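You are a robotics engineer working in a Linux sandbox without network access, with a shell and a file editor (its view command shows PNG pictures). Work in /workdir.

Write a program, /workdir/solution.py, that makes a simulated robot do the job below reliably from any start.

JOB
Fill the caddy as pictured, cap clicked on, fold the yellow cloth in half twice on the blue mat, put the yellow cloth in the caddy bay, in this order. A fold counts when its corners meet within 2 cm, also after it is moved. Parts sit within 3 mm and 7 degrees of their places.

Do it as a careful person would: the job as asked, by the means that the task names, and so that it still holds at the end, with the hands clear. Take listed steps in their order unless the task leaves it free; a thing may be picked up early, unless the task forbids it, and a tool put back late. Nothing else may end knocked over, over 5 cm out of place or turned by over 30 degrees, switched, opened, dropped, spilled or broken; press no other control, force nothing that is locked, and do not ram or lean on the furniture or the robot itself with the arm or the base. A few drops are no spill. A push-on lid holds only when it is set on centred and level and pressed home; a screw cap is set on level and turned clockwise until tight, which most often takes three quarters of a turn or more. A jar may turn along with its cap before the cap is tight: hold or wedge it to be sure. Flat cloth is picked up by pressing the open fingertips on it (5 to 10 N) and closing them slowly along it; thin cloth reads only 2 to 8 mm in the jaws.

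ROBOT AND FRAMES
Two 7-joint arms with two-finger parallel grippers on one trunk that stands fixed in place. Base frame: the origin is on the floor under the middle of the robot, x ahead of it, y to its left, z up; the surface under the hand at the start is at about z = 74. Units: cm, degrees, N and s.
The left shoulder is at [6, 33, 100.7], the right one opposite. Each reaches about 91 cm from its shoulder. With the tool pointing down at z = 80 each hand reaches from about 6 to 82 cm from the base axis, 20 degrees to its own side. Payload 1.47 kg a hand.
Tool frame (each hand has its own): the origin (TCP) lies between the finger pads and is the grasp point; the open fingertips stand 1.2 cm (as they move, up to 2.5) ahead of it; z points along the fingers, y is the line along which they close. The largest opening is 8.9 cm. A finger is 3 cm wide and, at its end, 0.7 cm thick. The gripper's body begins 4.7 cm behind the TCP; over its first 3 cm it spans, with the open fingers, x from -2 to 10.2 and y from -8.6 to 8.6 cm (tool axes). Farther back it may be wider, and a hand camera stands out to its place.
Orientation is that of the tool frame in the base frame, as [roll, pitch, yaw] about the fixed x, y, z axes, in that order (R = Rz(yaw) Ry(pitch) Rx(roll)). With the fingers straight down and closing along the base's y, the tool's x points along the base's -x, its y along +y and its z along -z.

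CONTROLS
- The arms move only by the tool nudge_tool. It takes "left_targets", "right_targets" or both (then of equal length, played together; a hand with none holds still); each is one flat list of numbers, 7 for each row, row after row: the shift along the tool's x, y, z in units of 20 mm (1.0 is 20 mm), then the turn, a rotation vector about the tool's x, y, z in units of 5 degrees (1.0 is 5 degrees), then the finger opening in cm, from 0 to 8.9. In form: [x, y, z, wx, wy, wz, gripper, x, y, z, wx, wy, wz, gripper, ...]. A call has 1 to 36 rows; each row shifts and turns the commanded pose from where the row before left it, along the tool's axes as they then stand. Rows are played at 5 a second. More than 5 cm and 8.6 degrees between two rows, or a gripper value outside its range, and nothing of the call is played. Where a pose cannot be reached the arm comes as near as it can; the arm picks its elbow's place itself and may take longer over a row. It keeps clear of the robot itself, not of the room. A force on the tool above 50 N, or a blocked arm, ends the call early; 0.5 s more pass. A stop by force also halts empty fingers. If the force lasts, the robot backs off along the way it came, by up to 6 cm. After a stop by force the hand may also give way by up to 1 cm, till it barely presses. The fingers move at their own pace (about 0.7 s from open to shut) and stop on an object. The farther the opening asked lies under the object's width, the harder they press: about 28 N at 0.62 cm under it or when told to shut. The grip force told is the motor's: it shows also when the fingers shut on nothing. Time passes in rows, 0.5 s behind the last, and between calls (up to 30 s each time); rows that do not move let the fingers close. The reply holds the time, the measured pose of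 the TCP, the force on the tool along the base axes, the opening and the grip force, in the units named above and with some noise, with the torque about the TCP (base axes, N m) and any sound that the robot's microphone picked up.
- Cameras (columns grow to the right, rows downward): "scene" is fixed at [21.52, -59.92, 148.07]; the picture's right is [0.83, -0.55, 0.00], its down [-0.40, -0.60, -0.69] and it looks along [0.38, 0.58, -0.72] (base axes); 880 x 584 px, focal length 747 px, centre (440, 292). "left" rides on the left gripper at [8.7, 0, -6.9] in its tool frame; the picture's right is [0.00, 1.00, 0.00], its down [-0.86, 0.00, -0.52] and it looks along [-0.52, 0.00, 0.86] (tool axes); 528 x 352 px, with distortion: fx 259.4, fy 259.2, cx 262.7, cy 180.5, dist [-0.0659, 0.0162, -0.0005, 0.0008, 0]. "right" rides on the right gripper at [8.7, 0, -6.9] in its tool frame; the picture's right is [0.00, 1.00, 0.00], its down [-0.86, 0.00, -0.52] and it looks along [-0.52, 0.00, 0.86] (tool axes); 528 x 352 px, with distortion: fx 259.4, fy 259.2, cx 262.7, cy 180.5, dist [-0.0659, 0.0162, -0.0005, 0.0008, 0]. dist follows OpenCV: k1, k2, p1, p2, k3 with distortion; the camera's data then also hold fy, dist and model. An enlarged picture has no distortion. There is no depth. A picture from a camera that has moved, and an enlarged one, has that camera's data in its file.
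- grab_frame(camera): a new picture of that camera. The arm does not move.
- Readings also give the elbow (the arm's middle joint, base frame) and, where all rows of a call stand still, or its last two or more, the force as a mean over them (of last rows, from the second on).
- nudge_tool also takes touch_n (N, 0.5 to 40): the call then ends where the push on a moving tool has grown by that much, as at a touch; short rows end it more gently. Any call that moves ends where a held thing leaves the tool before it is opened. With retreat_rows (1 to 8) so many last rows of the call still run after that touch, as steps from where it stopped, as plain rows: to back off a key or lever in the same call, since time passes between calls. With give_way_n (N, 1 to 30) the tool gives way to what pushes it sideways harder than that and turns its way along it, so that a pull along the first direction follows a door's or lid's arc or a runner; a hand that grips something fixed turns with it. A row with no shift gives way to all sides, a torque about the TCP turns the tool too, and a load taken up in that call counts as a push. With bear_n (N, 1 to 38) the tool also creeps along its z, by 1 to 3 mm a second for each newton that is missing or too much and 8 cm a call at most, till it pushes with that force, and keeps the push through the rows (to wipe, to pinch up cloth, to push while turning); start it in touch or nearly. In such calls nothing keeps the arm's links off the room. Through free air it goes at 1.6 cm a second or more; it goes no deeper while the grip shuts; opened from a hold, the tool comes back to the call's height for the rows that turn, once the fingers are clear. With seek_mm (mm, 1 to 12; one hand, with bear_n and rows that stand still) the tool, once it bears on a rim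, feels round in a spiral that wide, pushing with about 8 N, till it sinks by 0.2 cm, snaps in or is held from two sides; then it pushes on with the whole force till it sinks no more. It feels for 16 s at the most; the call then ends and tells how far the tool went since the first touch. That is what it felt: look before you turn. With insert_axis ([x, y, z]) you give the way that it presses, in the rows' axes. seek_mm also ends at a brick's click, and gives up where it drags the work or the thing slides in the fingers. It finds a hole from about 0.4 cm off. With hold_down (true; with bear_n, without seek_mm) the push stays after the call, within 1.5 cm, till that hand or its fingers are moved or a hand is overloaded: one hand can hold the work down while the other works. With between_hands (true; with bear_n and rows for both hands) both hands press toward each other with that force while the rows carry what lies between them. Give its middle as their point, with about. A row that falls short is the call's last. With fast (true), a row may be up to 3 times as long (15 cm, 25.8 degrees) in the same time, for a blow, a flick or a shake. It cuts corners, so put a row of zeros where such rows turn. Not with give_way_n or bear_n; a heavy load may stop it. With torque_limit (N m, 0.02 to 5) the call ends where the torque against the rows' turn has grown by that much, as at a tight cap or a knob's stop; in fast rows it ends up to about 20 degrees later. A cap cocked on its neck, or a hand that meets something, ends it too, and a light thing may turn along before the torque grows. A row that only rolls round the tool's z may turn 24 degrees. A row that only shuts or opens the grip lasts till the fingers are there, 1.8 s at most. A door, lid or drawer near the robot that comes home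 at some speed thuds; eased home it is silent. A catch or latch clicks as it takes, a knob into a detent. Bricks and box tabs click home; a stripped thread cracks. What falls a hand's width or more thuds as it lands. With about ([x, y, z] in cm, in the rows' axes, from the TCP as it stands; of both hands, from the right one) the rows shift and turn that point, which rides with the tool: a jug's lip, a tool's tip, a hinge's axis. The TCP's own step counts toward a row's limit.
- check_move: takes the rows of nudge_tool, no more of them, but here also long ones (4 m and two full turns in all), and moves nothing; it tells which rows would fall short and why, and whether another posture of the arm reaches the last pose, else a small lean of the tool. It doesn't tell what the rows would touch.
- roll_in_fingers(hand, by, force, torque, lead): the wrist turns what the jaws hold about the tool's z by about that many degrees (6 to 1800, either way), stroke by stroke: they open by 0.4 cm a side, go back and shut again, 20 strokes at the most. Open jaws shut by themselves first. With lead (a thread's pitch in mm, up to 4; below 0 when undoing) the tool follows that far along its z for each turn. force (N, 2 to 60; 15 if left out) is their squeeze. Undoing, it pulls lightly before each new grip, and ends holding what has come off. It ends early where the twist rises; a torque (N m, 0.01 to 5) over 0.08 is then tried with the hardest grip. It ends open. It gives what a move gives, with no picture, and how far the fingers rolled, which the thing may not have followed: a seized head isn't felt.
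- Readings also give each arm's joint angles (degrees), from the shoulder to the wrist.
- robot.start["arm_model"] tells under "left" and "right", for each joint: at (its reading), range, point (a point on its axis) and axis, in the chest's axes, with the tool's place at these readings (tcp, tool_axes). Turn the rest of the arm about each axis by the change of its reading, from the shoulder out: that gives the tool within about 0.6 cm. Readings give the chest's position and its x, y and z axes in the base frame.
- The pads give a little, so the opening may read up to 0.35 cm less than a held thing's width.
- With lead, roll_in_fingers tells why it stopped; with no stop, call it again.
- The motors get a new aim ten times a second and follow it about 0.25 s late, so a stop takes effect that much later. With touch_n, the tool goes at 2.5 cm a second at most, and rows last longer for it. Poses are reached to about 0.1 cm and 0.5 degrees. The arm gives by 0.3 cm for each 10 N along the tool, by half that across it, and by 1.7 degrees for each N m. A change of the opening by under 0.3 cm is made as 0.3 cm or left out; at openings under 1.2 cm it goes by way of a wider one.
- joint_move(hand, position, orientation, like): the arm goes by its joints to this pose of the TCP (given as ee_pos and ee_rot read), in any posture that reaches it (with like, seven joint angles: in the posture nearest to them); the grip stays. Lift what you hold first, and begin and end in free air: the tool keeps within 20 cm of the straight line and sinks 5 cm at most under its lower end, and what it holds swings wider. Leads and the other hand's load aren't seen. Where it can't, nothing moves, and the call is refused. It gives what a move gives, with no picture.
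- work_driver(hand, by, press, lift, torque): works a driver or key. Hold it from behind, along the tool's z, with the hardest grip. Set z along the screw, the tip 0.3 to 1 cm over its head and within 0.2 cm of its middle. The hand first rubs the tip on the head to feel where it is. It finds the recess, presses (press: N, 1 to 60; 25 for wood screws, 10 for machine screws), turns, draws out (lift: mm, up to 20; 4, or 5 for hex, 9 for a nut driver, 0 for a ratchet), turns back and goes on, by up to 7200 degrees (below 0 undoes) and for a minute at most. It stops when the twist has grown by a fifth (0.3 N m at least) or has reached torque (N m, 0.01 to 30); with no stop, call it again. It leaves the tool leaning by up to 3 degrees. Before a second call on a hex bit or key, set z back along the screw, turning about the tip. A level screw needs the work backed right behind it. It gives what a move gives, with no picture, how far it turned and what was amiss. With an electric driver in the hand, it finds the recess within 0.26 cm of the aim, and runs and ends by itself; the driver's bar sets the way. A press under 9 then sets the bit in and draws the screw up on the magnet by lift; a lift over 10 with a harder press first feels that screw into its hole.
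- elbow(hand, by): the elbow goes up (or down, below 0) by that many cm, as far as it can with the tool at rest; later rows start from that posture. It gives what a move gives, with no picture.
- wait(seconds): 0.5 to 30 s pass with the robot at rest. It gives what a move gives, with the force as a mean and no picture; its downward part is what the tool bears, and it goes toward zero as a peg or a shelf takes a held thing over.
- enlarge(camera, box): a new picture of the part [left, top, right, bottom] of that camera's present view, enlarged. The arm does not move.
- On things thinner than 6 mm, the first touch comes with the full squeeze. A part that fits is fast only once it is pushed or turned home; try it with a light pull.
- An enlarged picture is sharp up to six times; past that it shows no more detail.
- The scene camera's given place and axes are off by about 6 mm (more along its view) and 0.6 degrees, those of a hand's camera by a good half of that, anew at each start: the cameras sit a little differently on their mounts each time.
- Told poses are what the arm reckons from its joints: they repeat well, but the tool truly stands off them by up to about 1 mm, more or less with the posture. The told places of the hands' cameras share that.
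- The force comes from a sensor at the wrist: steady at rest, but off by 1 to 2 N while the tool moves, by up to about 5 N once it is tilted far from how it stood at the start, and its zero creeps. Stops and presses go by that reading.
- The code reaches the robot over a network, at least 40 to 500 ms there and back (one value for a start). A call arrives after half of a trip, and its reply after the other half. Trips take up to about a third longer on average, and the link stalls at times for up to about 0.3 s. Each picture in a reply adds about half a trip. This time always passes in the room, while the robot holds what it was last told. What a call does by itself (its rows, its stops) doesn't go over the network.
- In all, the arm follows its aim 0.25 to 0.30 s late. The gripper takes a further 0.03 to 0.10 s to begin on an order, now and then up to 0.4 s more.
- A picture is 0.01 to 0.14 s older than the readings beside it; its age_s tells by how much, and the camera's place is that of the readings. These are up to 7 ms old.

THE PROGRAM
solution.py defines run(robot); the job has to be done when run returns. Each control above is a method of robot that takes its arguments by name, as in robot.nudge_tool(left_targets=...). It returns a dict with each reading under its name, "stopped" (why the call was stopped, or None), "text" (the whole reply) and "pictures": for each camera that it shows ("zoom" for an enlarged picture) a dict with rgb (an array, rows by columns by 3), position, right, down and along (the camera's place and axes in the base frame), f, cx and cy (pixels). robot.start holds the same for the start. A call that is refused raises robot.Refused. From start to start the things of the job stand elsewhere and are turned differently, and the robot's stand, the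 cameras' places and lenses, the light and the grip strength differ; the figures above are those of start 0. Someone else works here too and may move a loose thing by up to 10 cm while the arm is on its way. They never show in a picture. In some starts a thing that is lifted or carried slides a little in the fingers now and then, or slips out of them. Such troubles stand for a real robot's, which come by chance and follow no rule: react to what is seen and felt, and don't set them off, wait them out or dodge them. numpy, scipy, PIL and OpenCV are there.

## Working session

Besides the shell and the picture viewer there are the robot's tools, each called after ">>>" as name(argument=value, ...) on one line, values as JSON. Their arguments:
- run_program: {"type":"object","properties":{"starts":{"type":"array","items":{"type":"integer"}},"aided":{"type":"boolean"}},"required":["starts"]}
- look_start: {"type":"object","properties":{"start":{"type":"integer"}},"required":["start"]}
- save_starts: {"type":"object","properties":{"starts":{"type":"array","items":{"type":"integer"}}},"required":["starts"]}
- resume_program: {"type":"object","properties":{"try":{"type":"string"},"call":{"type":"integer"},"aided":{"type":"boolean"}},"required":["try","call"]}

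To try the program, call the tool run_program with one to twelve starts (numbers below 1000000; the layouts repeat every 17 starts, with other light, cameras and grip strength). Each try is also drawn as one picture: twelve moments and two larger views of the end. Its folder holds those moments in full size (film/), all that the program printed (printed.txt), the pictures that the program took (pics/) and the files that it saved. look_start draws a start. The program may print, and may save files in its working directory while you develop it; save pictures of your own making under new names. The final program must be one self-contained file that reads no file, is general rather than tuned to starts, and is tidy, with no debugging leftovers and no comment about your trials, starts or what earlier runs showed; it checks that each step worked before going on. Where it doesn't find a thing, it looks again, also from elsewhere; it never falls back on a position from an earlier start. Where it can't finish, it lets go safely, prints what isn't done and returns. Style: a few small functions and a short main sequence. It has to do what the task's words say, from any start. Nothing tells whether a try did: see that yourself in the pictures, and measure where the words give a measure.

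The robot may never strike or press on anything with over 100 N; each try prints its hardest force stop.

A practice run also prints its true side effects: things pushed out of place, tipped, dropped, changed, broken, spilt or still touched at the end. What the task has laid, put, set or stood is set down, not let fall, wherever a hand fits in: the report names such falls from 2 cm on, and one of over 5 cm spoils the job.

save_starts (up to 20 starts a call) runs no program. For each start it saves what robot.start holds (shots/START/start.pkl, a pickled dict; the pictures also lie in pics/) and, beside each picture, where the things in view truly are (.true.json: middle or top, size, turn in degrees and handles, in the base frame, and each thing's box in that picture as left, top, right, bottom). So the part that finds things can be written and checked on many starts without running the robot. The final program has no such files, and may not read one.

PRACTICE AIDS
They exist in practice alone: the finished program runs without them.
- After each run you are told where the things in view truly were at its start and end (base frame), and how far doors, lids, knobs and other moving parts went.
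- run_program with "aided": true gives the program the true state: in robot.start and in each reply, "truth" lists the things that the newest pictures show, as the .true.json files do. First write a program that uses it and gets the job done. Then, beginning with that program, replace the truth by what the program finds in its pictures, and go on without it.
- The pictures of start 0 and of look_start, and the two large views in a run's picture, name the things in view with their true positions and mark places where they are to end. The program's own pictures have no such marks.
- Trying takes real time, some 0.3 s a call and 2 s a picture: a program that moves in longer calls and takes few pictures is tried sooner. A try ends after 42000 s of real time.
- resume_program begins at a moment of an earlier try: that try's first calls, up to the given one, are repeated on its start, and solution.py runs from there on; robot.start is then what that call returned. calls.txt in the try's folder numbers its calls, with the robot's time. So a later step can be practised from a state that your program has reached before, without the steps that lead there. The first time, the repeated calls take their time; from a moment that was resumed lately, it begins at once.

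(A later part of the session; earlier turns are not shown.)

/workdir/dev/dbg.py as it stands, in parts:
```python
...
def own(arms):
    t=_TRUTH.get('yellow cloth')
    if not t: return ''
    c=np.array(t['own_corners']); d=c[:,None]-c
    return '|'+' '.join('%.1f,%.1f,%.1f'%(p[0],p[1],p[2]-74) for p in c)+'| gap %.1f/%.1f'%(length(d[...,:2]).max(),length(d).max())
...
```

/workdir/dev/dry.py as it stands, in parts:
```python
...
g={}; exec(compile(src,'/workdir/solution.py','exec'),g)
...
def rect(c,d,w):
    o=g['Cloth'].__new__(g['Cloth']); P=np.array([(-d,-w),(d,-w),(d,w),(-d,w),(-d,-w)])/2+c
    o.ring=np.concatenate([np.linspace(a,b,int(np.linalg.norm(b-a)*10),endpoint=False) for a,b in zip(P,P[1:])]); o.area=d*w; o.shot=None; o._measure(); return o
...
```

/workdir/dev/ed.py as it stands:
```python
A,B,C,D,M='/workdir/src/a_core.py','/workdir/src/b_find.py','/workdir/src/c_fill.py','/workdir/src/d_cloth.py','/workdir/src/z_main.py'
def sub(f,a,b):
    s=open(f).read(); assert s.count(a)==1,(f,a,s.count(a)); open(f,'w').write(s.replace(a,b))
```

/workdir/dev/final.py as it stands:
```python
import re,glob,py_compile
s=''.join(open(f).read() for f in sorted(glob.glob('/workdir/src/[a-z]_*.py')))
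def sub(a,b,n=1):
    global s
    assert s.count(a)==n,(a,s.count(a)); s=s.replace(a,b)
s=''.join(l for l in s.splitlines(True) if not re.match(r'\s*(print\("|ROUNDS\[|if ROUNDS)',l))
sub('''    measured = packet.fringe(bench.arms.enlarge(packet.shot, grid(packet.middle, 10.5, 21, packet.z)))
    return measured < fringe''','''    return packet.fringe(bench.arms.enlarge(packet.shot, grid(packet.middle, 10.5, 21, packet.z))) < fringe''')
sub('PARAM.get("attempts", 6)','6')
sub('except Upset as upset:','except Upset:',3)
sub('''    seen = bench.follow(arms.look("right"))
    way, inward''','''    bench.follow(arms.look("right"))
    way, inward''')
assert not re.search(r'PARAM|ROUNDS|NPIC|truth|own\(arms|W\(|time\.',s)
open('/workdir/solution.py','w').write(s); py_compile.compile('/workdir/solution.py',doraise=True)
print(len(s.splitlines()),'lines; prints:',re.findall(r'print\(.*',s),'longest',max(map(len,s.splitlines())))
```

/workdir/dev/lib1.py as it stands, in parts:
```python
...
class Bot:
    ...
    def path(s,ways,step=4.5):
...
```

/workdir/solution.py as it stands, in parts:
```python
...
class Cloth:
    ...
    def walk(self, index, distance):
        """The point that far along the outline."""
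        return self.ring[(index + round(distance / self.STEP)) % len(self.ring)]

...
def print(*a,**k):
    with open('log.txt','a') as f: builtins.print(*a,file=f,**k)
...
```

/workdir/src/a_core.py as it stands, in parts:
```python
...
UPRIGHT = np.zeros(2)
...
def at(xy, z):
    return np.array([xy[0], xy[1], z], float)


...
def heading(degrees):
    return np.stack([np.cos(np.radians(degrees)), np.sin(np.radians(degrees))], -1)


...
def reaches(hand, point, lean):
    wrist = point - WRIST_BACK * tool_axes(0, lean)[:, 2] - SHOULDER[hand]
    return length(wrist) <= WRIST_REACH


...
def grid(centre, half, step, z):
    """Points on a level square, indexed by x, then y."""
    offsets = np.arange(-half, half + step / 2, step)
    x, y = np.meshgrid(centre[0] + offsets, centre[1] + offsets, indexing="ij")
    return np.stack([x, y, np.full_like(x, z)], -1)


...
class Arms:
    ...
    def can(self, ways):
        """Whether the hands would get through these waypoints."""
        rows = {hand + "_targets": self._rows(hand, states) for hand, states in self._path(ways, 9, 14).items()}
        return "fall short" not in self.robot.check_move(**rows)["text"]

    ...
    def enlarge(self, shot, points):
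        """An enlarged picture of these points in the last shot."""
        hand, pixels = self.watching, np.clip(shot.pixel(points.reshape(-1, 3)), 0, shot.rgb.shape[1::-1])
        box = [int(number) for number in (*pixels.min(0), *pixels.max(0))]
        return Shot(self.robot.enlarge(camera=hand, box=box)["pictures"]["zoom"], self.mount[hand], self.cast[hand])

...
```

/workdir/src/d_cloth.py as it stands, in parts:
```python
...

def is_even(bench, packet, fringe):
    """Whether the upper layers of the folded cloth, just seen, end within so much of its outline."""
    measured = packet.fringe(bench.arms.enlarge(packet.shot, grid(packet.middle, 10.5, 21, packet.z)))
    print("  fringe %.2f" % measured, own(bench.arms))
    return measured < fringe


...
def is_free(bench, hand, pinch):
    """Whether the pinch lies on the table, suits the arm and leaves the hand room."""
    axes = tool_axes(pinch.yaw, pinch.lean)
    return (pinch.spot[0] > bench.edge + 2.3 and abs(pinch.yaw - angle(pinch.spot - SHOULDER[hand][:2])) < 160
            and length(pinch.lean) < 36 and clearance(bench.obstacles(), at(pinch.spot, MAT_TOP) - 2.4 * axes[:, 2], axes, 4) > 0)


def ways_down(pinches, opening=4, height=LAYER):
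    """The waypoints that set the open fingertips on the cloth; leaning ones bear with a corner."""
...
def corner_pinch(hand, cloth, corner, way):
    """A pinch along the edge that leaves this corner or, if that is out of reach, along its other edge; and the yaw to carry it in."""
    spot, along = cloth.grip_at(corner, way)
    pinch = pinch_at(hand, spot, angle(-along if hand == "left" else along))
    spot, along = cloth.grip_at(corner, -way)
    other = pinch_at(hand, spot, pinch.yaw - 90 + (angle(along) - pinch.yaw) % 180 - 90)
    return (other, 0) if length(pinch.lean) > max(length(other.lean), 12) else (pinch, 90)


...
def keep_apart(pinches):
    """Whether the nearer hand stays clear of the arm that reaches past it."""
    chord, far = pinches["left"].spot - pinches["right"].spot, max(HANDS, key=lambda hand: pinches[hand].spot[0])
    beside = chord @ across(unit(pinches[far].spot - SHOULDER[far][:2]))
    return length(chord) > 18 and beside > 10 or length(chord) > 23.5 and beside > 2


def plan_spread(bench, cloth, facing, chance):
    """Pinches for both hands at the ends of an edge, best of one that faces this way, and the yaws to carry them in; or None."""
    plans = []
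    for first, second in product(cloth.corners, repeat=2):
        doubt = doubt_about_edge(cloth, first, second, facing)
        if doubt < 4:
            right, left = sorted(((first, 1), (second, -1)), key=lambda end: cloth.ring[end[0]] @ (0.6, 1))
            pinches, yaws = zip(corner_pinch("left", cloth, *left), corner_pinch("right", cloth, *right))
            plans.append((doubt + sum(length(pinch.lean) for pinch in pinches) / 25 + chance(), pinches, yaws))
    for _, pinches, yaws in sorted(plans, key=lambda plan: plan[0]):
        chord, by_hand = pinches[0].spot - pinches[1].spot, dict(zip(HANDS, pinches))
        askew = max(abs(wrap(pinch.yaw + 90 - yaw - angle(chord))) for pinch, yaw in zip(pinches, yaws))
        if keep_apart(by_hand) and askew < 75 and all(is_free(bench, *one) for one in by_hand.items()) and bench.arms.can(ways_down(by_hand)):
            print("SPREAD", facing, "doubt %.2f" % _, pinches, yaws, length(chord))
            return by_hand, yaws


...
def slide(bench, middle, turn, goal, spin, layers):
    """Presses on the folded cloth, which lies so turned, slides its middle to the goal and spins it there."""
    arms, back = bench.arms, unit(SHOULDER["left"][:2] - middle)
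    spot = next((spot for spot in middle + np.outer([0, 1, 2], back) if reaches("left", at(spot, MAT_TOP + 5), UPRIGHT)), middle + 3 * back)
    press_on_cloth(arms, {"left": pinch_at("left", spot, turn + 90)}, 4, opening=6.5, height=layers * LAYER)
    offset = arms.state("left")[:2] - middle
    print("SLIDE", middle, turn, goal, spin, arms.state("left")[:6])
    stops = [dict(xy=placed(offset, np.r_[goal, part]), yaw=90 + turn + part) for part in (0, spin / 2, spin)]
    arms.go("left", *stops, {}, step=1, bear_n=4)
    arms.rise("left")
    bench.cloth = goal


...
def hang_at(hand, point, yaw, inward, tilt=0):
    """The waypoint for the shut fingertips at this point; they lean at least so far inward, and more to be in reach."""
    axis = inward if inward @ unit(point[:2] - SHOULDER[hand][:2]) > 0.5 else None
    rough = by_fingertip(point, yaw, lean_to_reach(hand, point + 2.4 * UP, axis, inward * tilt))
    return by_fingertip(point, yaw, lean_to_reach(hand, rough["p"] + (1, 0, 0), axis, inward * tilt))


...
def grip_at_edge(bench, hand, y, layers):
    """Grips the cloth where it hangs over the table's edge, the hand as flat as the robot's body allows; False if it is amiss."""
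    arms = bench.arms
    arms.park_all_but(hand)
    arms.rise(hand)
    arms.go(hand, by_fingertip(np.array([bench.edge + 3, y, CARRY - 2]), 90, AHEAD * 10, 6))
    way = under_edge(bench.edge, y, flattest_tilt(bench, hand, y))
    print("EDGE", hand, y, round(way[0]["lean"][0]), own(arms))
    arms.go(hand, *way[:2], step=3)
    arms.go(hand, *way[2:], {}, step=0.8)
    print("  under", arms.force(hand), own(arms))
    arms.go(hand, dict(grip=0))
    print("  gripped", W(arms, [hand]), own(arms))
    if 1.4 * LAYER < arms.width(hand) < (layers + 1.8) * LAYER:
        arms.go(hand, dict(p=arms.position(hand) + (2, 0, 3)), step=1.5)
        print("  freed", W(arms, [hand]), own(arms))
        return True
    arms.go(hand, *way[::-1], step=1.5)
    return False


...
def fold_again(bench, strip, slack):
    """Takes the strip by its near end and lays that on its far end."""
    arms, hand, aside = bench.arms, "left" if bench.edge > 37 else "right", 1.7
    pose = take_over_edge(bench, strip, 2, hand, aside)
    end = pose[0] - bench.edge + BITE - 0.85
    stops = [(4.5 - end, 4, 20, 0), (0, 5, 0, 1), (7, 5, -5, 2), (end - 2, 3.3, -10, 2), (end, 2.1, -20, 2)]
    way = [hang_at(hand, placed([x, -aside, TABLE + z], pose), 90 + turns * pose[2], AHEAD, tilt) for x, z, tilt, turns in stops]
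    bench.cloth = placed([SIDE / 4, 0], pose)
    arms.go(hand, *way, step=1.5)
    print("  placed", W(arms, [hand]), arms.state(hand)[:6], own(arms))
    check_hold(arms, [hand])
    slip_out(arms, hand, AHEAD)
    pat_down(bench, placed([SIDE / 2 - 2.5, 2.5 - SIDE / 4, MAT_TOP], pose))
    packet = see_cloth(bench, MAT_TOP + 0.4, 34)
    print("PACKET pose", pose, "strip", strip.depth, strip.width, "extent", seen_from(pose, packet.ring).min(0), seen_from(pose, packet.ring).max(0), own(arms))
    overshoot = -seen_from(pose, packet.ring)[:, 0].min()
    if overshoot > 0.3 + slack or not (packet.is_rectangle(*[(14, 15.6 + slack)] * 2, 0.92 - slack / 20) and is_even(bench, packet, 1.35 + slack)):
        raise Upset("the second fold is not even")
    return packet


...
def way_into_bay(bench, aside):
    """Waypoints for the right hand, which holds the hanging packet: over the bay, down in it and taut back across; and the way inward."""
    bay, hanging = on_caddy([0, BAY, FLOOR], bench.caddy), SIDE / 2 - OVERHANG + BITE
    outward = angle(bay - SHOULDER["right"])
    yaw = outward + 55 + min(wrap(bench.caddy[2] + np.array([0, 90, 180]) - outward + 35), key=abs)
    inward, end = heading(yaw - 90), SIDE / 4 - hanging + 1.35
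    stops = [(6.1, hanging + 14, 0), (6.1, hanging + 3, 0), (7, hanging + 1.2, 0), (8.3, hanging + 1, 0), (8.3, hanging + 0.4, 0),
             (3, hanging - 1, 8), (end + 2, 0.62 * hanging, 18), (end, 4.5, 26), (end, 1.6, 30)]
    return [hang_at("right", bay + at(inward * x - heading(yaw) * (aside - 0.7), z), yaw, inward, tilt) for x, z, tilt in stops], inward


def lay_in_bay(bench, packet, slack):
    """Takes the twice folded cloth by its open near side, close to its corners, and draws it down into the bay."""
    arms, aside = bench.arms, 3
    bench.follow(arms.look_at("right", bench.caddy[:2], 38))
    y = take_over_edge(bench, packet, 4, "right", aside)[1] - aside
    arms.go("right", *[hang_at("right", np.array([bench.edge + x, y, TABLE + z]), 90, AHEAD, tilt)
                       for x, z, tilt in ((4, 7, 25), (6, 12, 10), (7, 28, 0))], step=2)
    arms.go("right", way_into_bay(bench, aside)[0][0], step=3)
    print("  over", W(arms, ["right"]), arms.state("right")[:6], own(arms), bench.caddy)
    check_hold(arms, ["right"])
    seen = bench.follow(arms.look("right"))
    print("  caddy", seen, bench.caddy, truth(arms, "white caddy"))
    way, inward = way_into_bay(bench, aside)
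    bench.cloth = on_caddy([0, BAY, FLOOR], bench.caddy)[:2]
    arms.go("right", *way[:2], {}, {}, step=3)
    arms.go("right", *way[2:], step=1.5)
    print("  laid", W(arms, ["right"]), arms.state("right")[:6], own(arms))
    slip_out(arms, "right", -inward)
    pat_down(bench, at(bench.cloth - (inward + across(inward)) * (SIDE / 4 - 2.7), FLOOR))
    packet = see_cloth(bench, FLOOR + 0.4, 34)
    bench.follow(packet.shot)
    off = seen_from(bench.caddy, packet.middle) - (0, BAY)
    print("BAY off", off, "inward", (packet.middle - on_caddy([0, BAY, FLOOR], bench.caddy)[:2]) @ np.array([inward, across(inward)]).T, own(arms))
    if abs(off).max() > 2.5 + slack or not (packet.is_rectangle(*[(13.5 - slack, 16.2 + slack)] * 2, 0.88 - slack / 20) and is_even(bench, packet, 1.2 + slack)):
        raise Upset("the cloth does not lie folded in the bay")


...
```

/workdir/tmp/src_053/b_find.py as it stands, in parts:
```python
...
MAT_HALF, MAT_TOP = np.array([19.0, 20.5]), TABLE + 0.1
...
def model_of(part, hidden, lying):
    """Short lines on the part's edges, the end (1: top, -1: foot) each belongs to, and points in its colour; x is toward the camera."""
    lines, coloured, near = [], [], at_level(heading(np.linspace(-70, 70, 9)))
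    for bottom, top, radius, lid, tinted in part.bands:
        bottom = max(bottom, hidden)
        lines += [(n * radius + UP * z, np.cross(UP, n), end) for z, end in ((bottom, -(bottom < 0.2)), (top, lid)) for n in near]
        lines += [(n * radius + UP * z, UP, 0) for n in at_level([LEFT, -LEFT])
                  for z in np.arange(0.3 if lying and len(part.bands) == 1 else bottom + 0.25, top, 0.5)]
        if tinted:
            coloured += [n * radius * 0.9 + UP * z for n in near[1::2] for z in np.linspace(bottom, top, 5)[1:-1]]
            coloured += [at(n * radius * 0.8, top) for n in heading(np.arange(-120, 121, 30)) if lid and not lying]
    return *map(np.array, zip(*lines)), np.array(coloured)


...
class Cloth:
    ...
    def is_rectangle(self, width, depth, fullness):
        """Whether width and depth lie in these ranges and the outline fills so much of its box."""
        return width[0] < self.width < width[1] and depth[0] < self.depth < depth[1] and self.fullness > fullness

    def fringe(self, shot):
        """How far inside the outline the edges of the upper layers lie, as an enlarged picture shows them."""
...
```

```bash
cd /workdir && sed -i 's/|time\\\./|time\\.strf/' dev/final.py && cat > dev/lint.py <<'E'
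import ast,builtins,re
s=open('/workdir/solution.py').read(); t=ast.parse(s)
names=[n.id for n in ast.walk(t) if isinstance(n,ast.Name) and isinstance(n.ctx,ast.Load)]+[n.attr for n in ast.walk(t) if isinstance(n,ast.Attribute)]
stored={n.id for n in ast.walk(t) if isinstance(n,ast.Name) and isinstance(n.ctx,ast.Store)}|{n.name for n in ast.walk(t) if isinstance(n,(ast.FunctionDef,ast.ClassDef))}|{a.arg for n in ast.walk(t) if isinstance(n,ast.arguments) for a in n.args+n.kwonlyargs+[x for x in(n.vararg,n.kwarg) if x]}|{(a.asname or a.name) for n in ast.walk(t) if isinstance(n,(ast.Import,ast.ImportFrom)) for a in n.names}|{n.name for n in ast.walk(t) if isinstance(n,ast.ExceptHandler)}
print('undefined',{n.id for n in ast.walk(t) if isinstance(n,ast.Name) and isinstance(n.ctx,ast.Load)}-stored-set(dir(builtins)))
print('unused',[x for x in stored if x not in names])
for f in ast.walk(t):
    if isinstance(f,ast.FunctionDef):
        L={n.id for n in ast.walk(f) if isinstance(n,ast.Name) and isinstance(n.ctx,ast.Load)}
        u=({n.id for n in ast.walk(f) if isinstance(n,ast.Name) and isinstance(n.ctx,ast.Store)}|{a.arg for a in f.args.args})-L-{'_','self'}
        if u: print(f.name,u)
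print([ (i+1,len(l)) for i,l in enumerate(s.splitlines()) if len(l)>135])
E
python3 dev/final.py && python3 dev/lint.py
```

```text
Traceback (most recent call last):
  File "/workdir/dev/final.py", line 14, in <module>
    assert not re.search(r'PARAM|ROUNDS|NPIC|truth|own\(arms|W\(|time\.strf',s)
           ^^^^^^^^^^^^^^^^^^^^^^^^^^^^^^^^^^^^^^^^^^^^^^^^^^^^^^^^^^^^^^^^^^^^
AssertionError
```

```bash
cd /workdir && cat src/*.py | grep -nE 'PARAM|ROUNDS|NPIC|truth|own\(arms|W\(|time\.strf' | grep -vE '^[0-9]+:\s*print\("' | cut -c1-160
```

```text
772:def look_down(arms, xy, yaw, z=TABLE + 15):
852:def set_down(arms, grasp):
995:    set_down(arms, aside)
1302:        ROUNDS[0] += 1
1303:        if ROUNDS[0] > PARAM.get("rounds", 99): raise Stuck("too many rounds")
1517:    for attempt in range(PARAM.get("attempts", 6)):
```

```bash
cd /workdir && sed -i "s/|own\\\\(arms/|\\\\bown\\\\(arms/" dev/final.py && grep -n "assert not" dev/final.py && python3 dev/final.py && python3 dev/lint.py
```

```text
14:assert not re.search(r'PARAM|ROUNDS|NPIC|truth|\bown\(arms|W\(|time\.strf',s)
1507 lines; prints: ['print(f"Not done: {\'; \'.join(undone)} ({trouble})")', 'print(f"The hands may not be clear ({trouble})")'] longest 161
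undefined set()
unused [None, '_', '__init__', 'run']
[(454, 136), (1128, 136), (1211, 142), (1314, 140), (1361, 137), (1425, 147), (1437, 138), (1444, 136), (1466, 161)]
```

```bash
cd /workdir && python3 - <<'E'
import sys; sys.path.insert(0,'dev')
from ed import *
sub(D,'''def is_even(bench, packet, fringe):
    """Whether the upper layers of the folded cloth, just seen, end within so much of its outline."""
    measured = packet.fringe(bench.arms.enlarge(packet.shot, grid(packet.middle, 10.5, 21, packet.z)))
    print("  fringe %.2f" % measured, own(bench.arms))
    return measured < fringe''','''def is_even(bench, packet, sides, fullness, fringe):
    """Whether the twice folded cloth, just seen, is a square whose upper layers end within so much of its outline."""
    close_up = bench.arms.enlarge(packet.shot, grid(packet.middle, 10.5, 21, packet.z))
    print("  fringe %.2f" % packet.fringe(close_up), own(bench.arms))
    return packet.is_rectangle(sides, sides, fullness) and packet.fringe(close_up) < fringe''')
sub(D,'not (packet.is_rectangle(*[(14, 15.6 + slack)] * 2, 0.92 - slack / 20) and is_even(bench, packet, 1.35 + slack)):','not is_even(bench, packet, (14, 15.6 + slack), 0.92 - slack / 20, 1.35 + slack):')
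sub(D,'not (packet.is_rectangle(*[(13.5 - slack, 16.2 + slack)] * 2, 0.88 - slack / 20) and is_even(bench, packet, 1.2 + slack)):','not is_even(bench, packet, (13.5 - slack, 16.2 + slack), 0.88 - slack / 20, 1.2 + slack):')
sub(D,'''        if keep_apart(by_hand) and askew < 75 and all(is_free(bench, *one) for one in by_hand.items()) and bench.arms.can(ways_down(by_hand)):
''','''        roomy = keep_apart(by_hand) and askew < 75 and all(is_free(bench, *one) for one in by_hand.items())
        if roomy and bench.arms.can(ways_down(by_hand)):
''')
sub(D,'''    spot = next((spot for spot in middle + np.outer([0, 1, 2], back) if reaches("left", at(spot, MAT_TOP + 5), UPRIGHT)), middle + 3 * back)
''','''    spot = middle + back * next((cm for cm in range(3) if reaches("left", at(middle + back * cm, MAT_TOP + 5), UPRIGHT)), 3)
''')
sub(D,'"""Pinches for both hands at the ends of an edge, best of one that faces this way, and the yaws to carry them in; or None."""','"""Pinches at both ends of an edge, best of one that faces this way, and the yaws to carry them in; or None."""')
sub(D,'"""A pinch along the edge that leaves this corner or, if that is out of reach, along its other edge; and the yaw to carry it in."""','"""A pinch along the edge that leaves this corner (if out of reach, along its other edge) and the yaw to carry it in."""')
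sub(D,'"""Waypoints for the right hand, which holds the hanging packet: over the bay, down in it and taut back across; and the way inward."""','"""Waypoints that take the hanging packet over the bay, down in it and taut back across; and the way inward."""')
sub(D,'''    return [hang_at("right", bay + at(inward * x - heading(yaw) * (aside - 0.7), z), yaw, inward, tilt) for x, z, tilt in stops], inward''','''    line = bay - at(heading(yaw), 0) * (aside - 0.7)
    return [hang_at("right", line + at(inward * x, z), yaw, inward, tilt) for x, z, tilt in stops], inward''')
sub(D,'"""Grips the cloth where it hangs over the table\'s edge, the hand as flat as the robot\'s body allows; False if it is amiss."""','"""Grips the cloth where it hangs over the table\'s edge; False if the fingers don\'t get its layers."""')
sub(B,'"""Short lines on the part\'s edges, the end (1: top, -1: foot) each belongs to, and points in its colour; x is toward the camera."""','"""Short lines on the part\'s edges, each one\'s end (1: top, -1: foot) and points in its colour; x is toward the camera."""')
s=open('dev/final.py').read()
a=s.index("sub('''    measured"); b=s.index("sub('PARAM")
open('dev/final.py','w').write(s[:a]+s[b:])
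E
python3 dev/final.py && python3 dev/lint.py && cat >> dev/dry.py <<'E'
    for last in (None,g['draw_out'],g['spread'],g['drag_corner']):
        if k==16: print('   next',g['open_further'](b,rect(w+(14,14.75),22,26.4),last,False,lambda:0).__name__)
E
time python3 dev/dry.py 2>&1 | grep -vE "right-edge|spread clear" | tail -64
```

```text
1510 lines; prints: ['print(f"Not done: {\'; \'.join(undone)} ({trouble})")', 'print(f"The hands may not be clear ({trouble})")'] longest 137
undefined set()
unused [None, '__init__', 'run', '_']
[(1129, 136), (1363, 137)]
   t 265
    fetch clearance (np.float64(0.8), 'right', array([ 82., -32.,  77.]))
layout 3 [32. -4.] caddy yaw -88.0
    bay clearance (np.float64(0.7), 'right', array([ 37., -22.,  79.]))
   t 246
    fetch clearance (np.float64(1.3), 'left', array([ 39., -13.,  77.]))
layout 4 [41.2 -8. ] caddy yaw 97.0
    bay clearance (np.float64(0.7), 'right', array([ 65., -22.,  79.]))
   t 264
    fetch clearance (np.float64(0.2), 'right', array([ 74., -33.,  77.]))
layout 5 [41.2  1. ] caddy yaw -93.0
    bay clearance (np.float64(0.7), 'right', array([ 54., -15.,  79.]))
   t 262
    fetch clearance (np.float64(1.3), 'left', array([55., -8., 78.]))
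layout 6 [41.2 -2.8] caddy yaw -169.0
    bay clearance (np.float64(0.7), 'right', array([ 60., -20.,  79.]))
   t 264
    fetch clearance (np.float64(0.7), 'left', array([ 61., -10.,  77.]))
layout 7 [36.2 -4. ] caddy yaw 90.0
    bay clearance (np.float64(0.7), 'right', array([ 59., -17.,  79.]))
   t 255
    fetch clearance (np.float64(0.8), 'right', array([ 67., -29.,  77.]))
layout 8 [51.2 -0.7] caddy yaw -172.0
    bay clearance (np.float64(0.7), 'right', array([ 67., -17.,  79.]))
   t 267
    fetch clearance (np.float64(0.1), 'right', array([68., -9., 77.]))
layout 9 [32.   7.3] caddy yaw 176.0
    bay clearance (np.float64(0.7), 'right', array([47., -8., 79.]))
   t 253
    fetch clearance (np.float64(0.6), 'left', array([60., -1., 77.]))
layout 10 [36.2  1. ] caddy yaw -90.0
    bay clearance (np.float64(0.7), 'right', array([ 49., -16.,  79.]))
   t 254
    fetch clearance (np.float64(1.1), 'left', array([50., -8., 78.]))
layout 11 [51.2 -2.8] caddy yaw -90.0
    bay clearance (np.float64(0.7), 'right', array([ 64., -31.,  79.]))
   t 268
    fetch clearance (np.float64(1.1), 'right', array([ 65., -23.,  78.]))
layout 12 [41.2  4. ] caddy yaw -14.0
    fold1 clearance (np.float64(1.2), 'right', array([57.,  5., 77.]))
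    bay clearance (np.float64(0.7), 'right', array([ 55., -19.,  79.]))
   t 264
    fetch clearance (np.float64(0.0), 'right', array([ 69., -24.,  77.]))
layout 13 [41.2 -0.6] caddy yaw -175.0
    bay clearance (np.float64(0.7), 'right', array([ 58., -16.,  79.]))
   t 263
    fetch clearance (np.float64(0.4), 'left', array([59., -8., 77.]))
layout 14 [51.2 -2.8] caddy yaw -90.0
    bay clearance (np.float64(0.7), 'right', array([ 64., -21.,  79.]))
   t 267
    fetch clearance (np.float64(1.1), 'right', array([ 65., -13.,  77.]))
layout 15 [41.2  2.5] caddy yaw 13.0
    bay clearance (np.float64(0.7), 'right', array([ 60., -22.,  79.]))
   t 264
    fetch clearance (np.float64(-0.2), 'right', array([ 73., -13.,  77.]))
layout 16 [41.2 11.8] caddy yaw -1.0
    fold1 clearance (np.float64(0.9), 'right', array([57., 14., 77.]))
    bay clearance (np.float64(0.7), 'right', array([ 60., -12.,  79.]))
   t 258
    fetch clearance (np.float64(1.0), 'right', array([ 72., -16.,  77.]))
   next spread
   next spread
   next spread
   next spread
real	7m40.867s
user	7m35.603s
sys	0m0.193s
```

```bash
cd /workdir && python3 dev/final.py && cp solution.py tmp/final_1.py && cp -r src tmp/src_final1 && md5sum solution.py
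```

```text
1510 lines; prints: ['print(f"Not done: {\'; \'.join(undone)} ({trouble})")', 'print(f"The hands may not be clear ({trouble})")'] longest 137
47032c99526e8d130016a93b63f5f70c  solution.py
```

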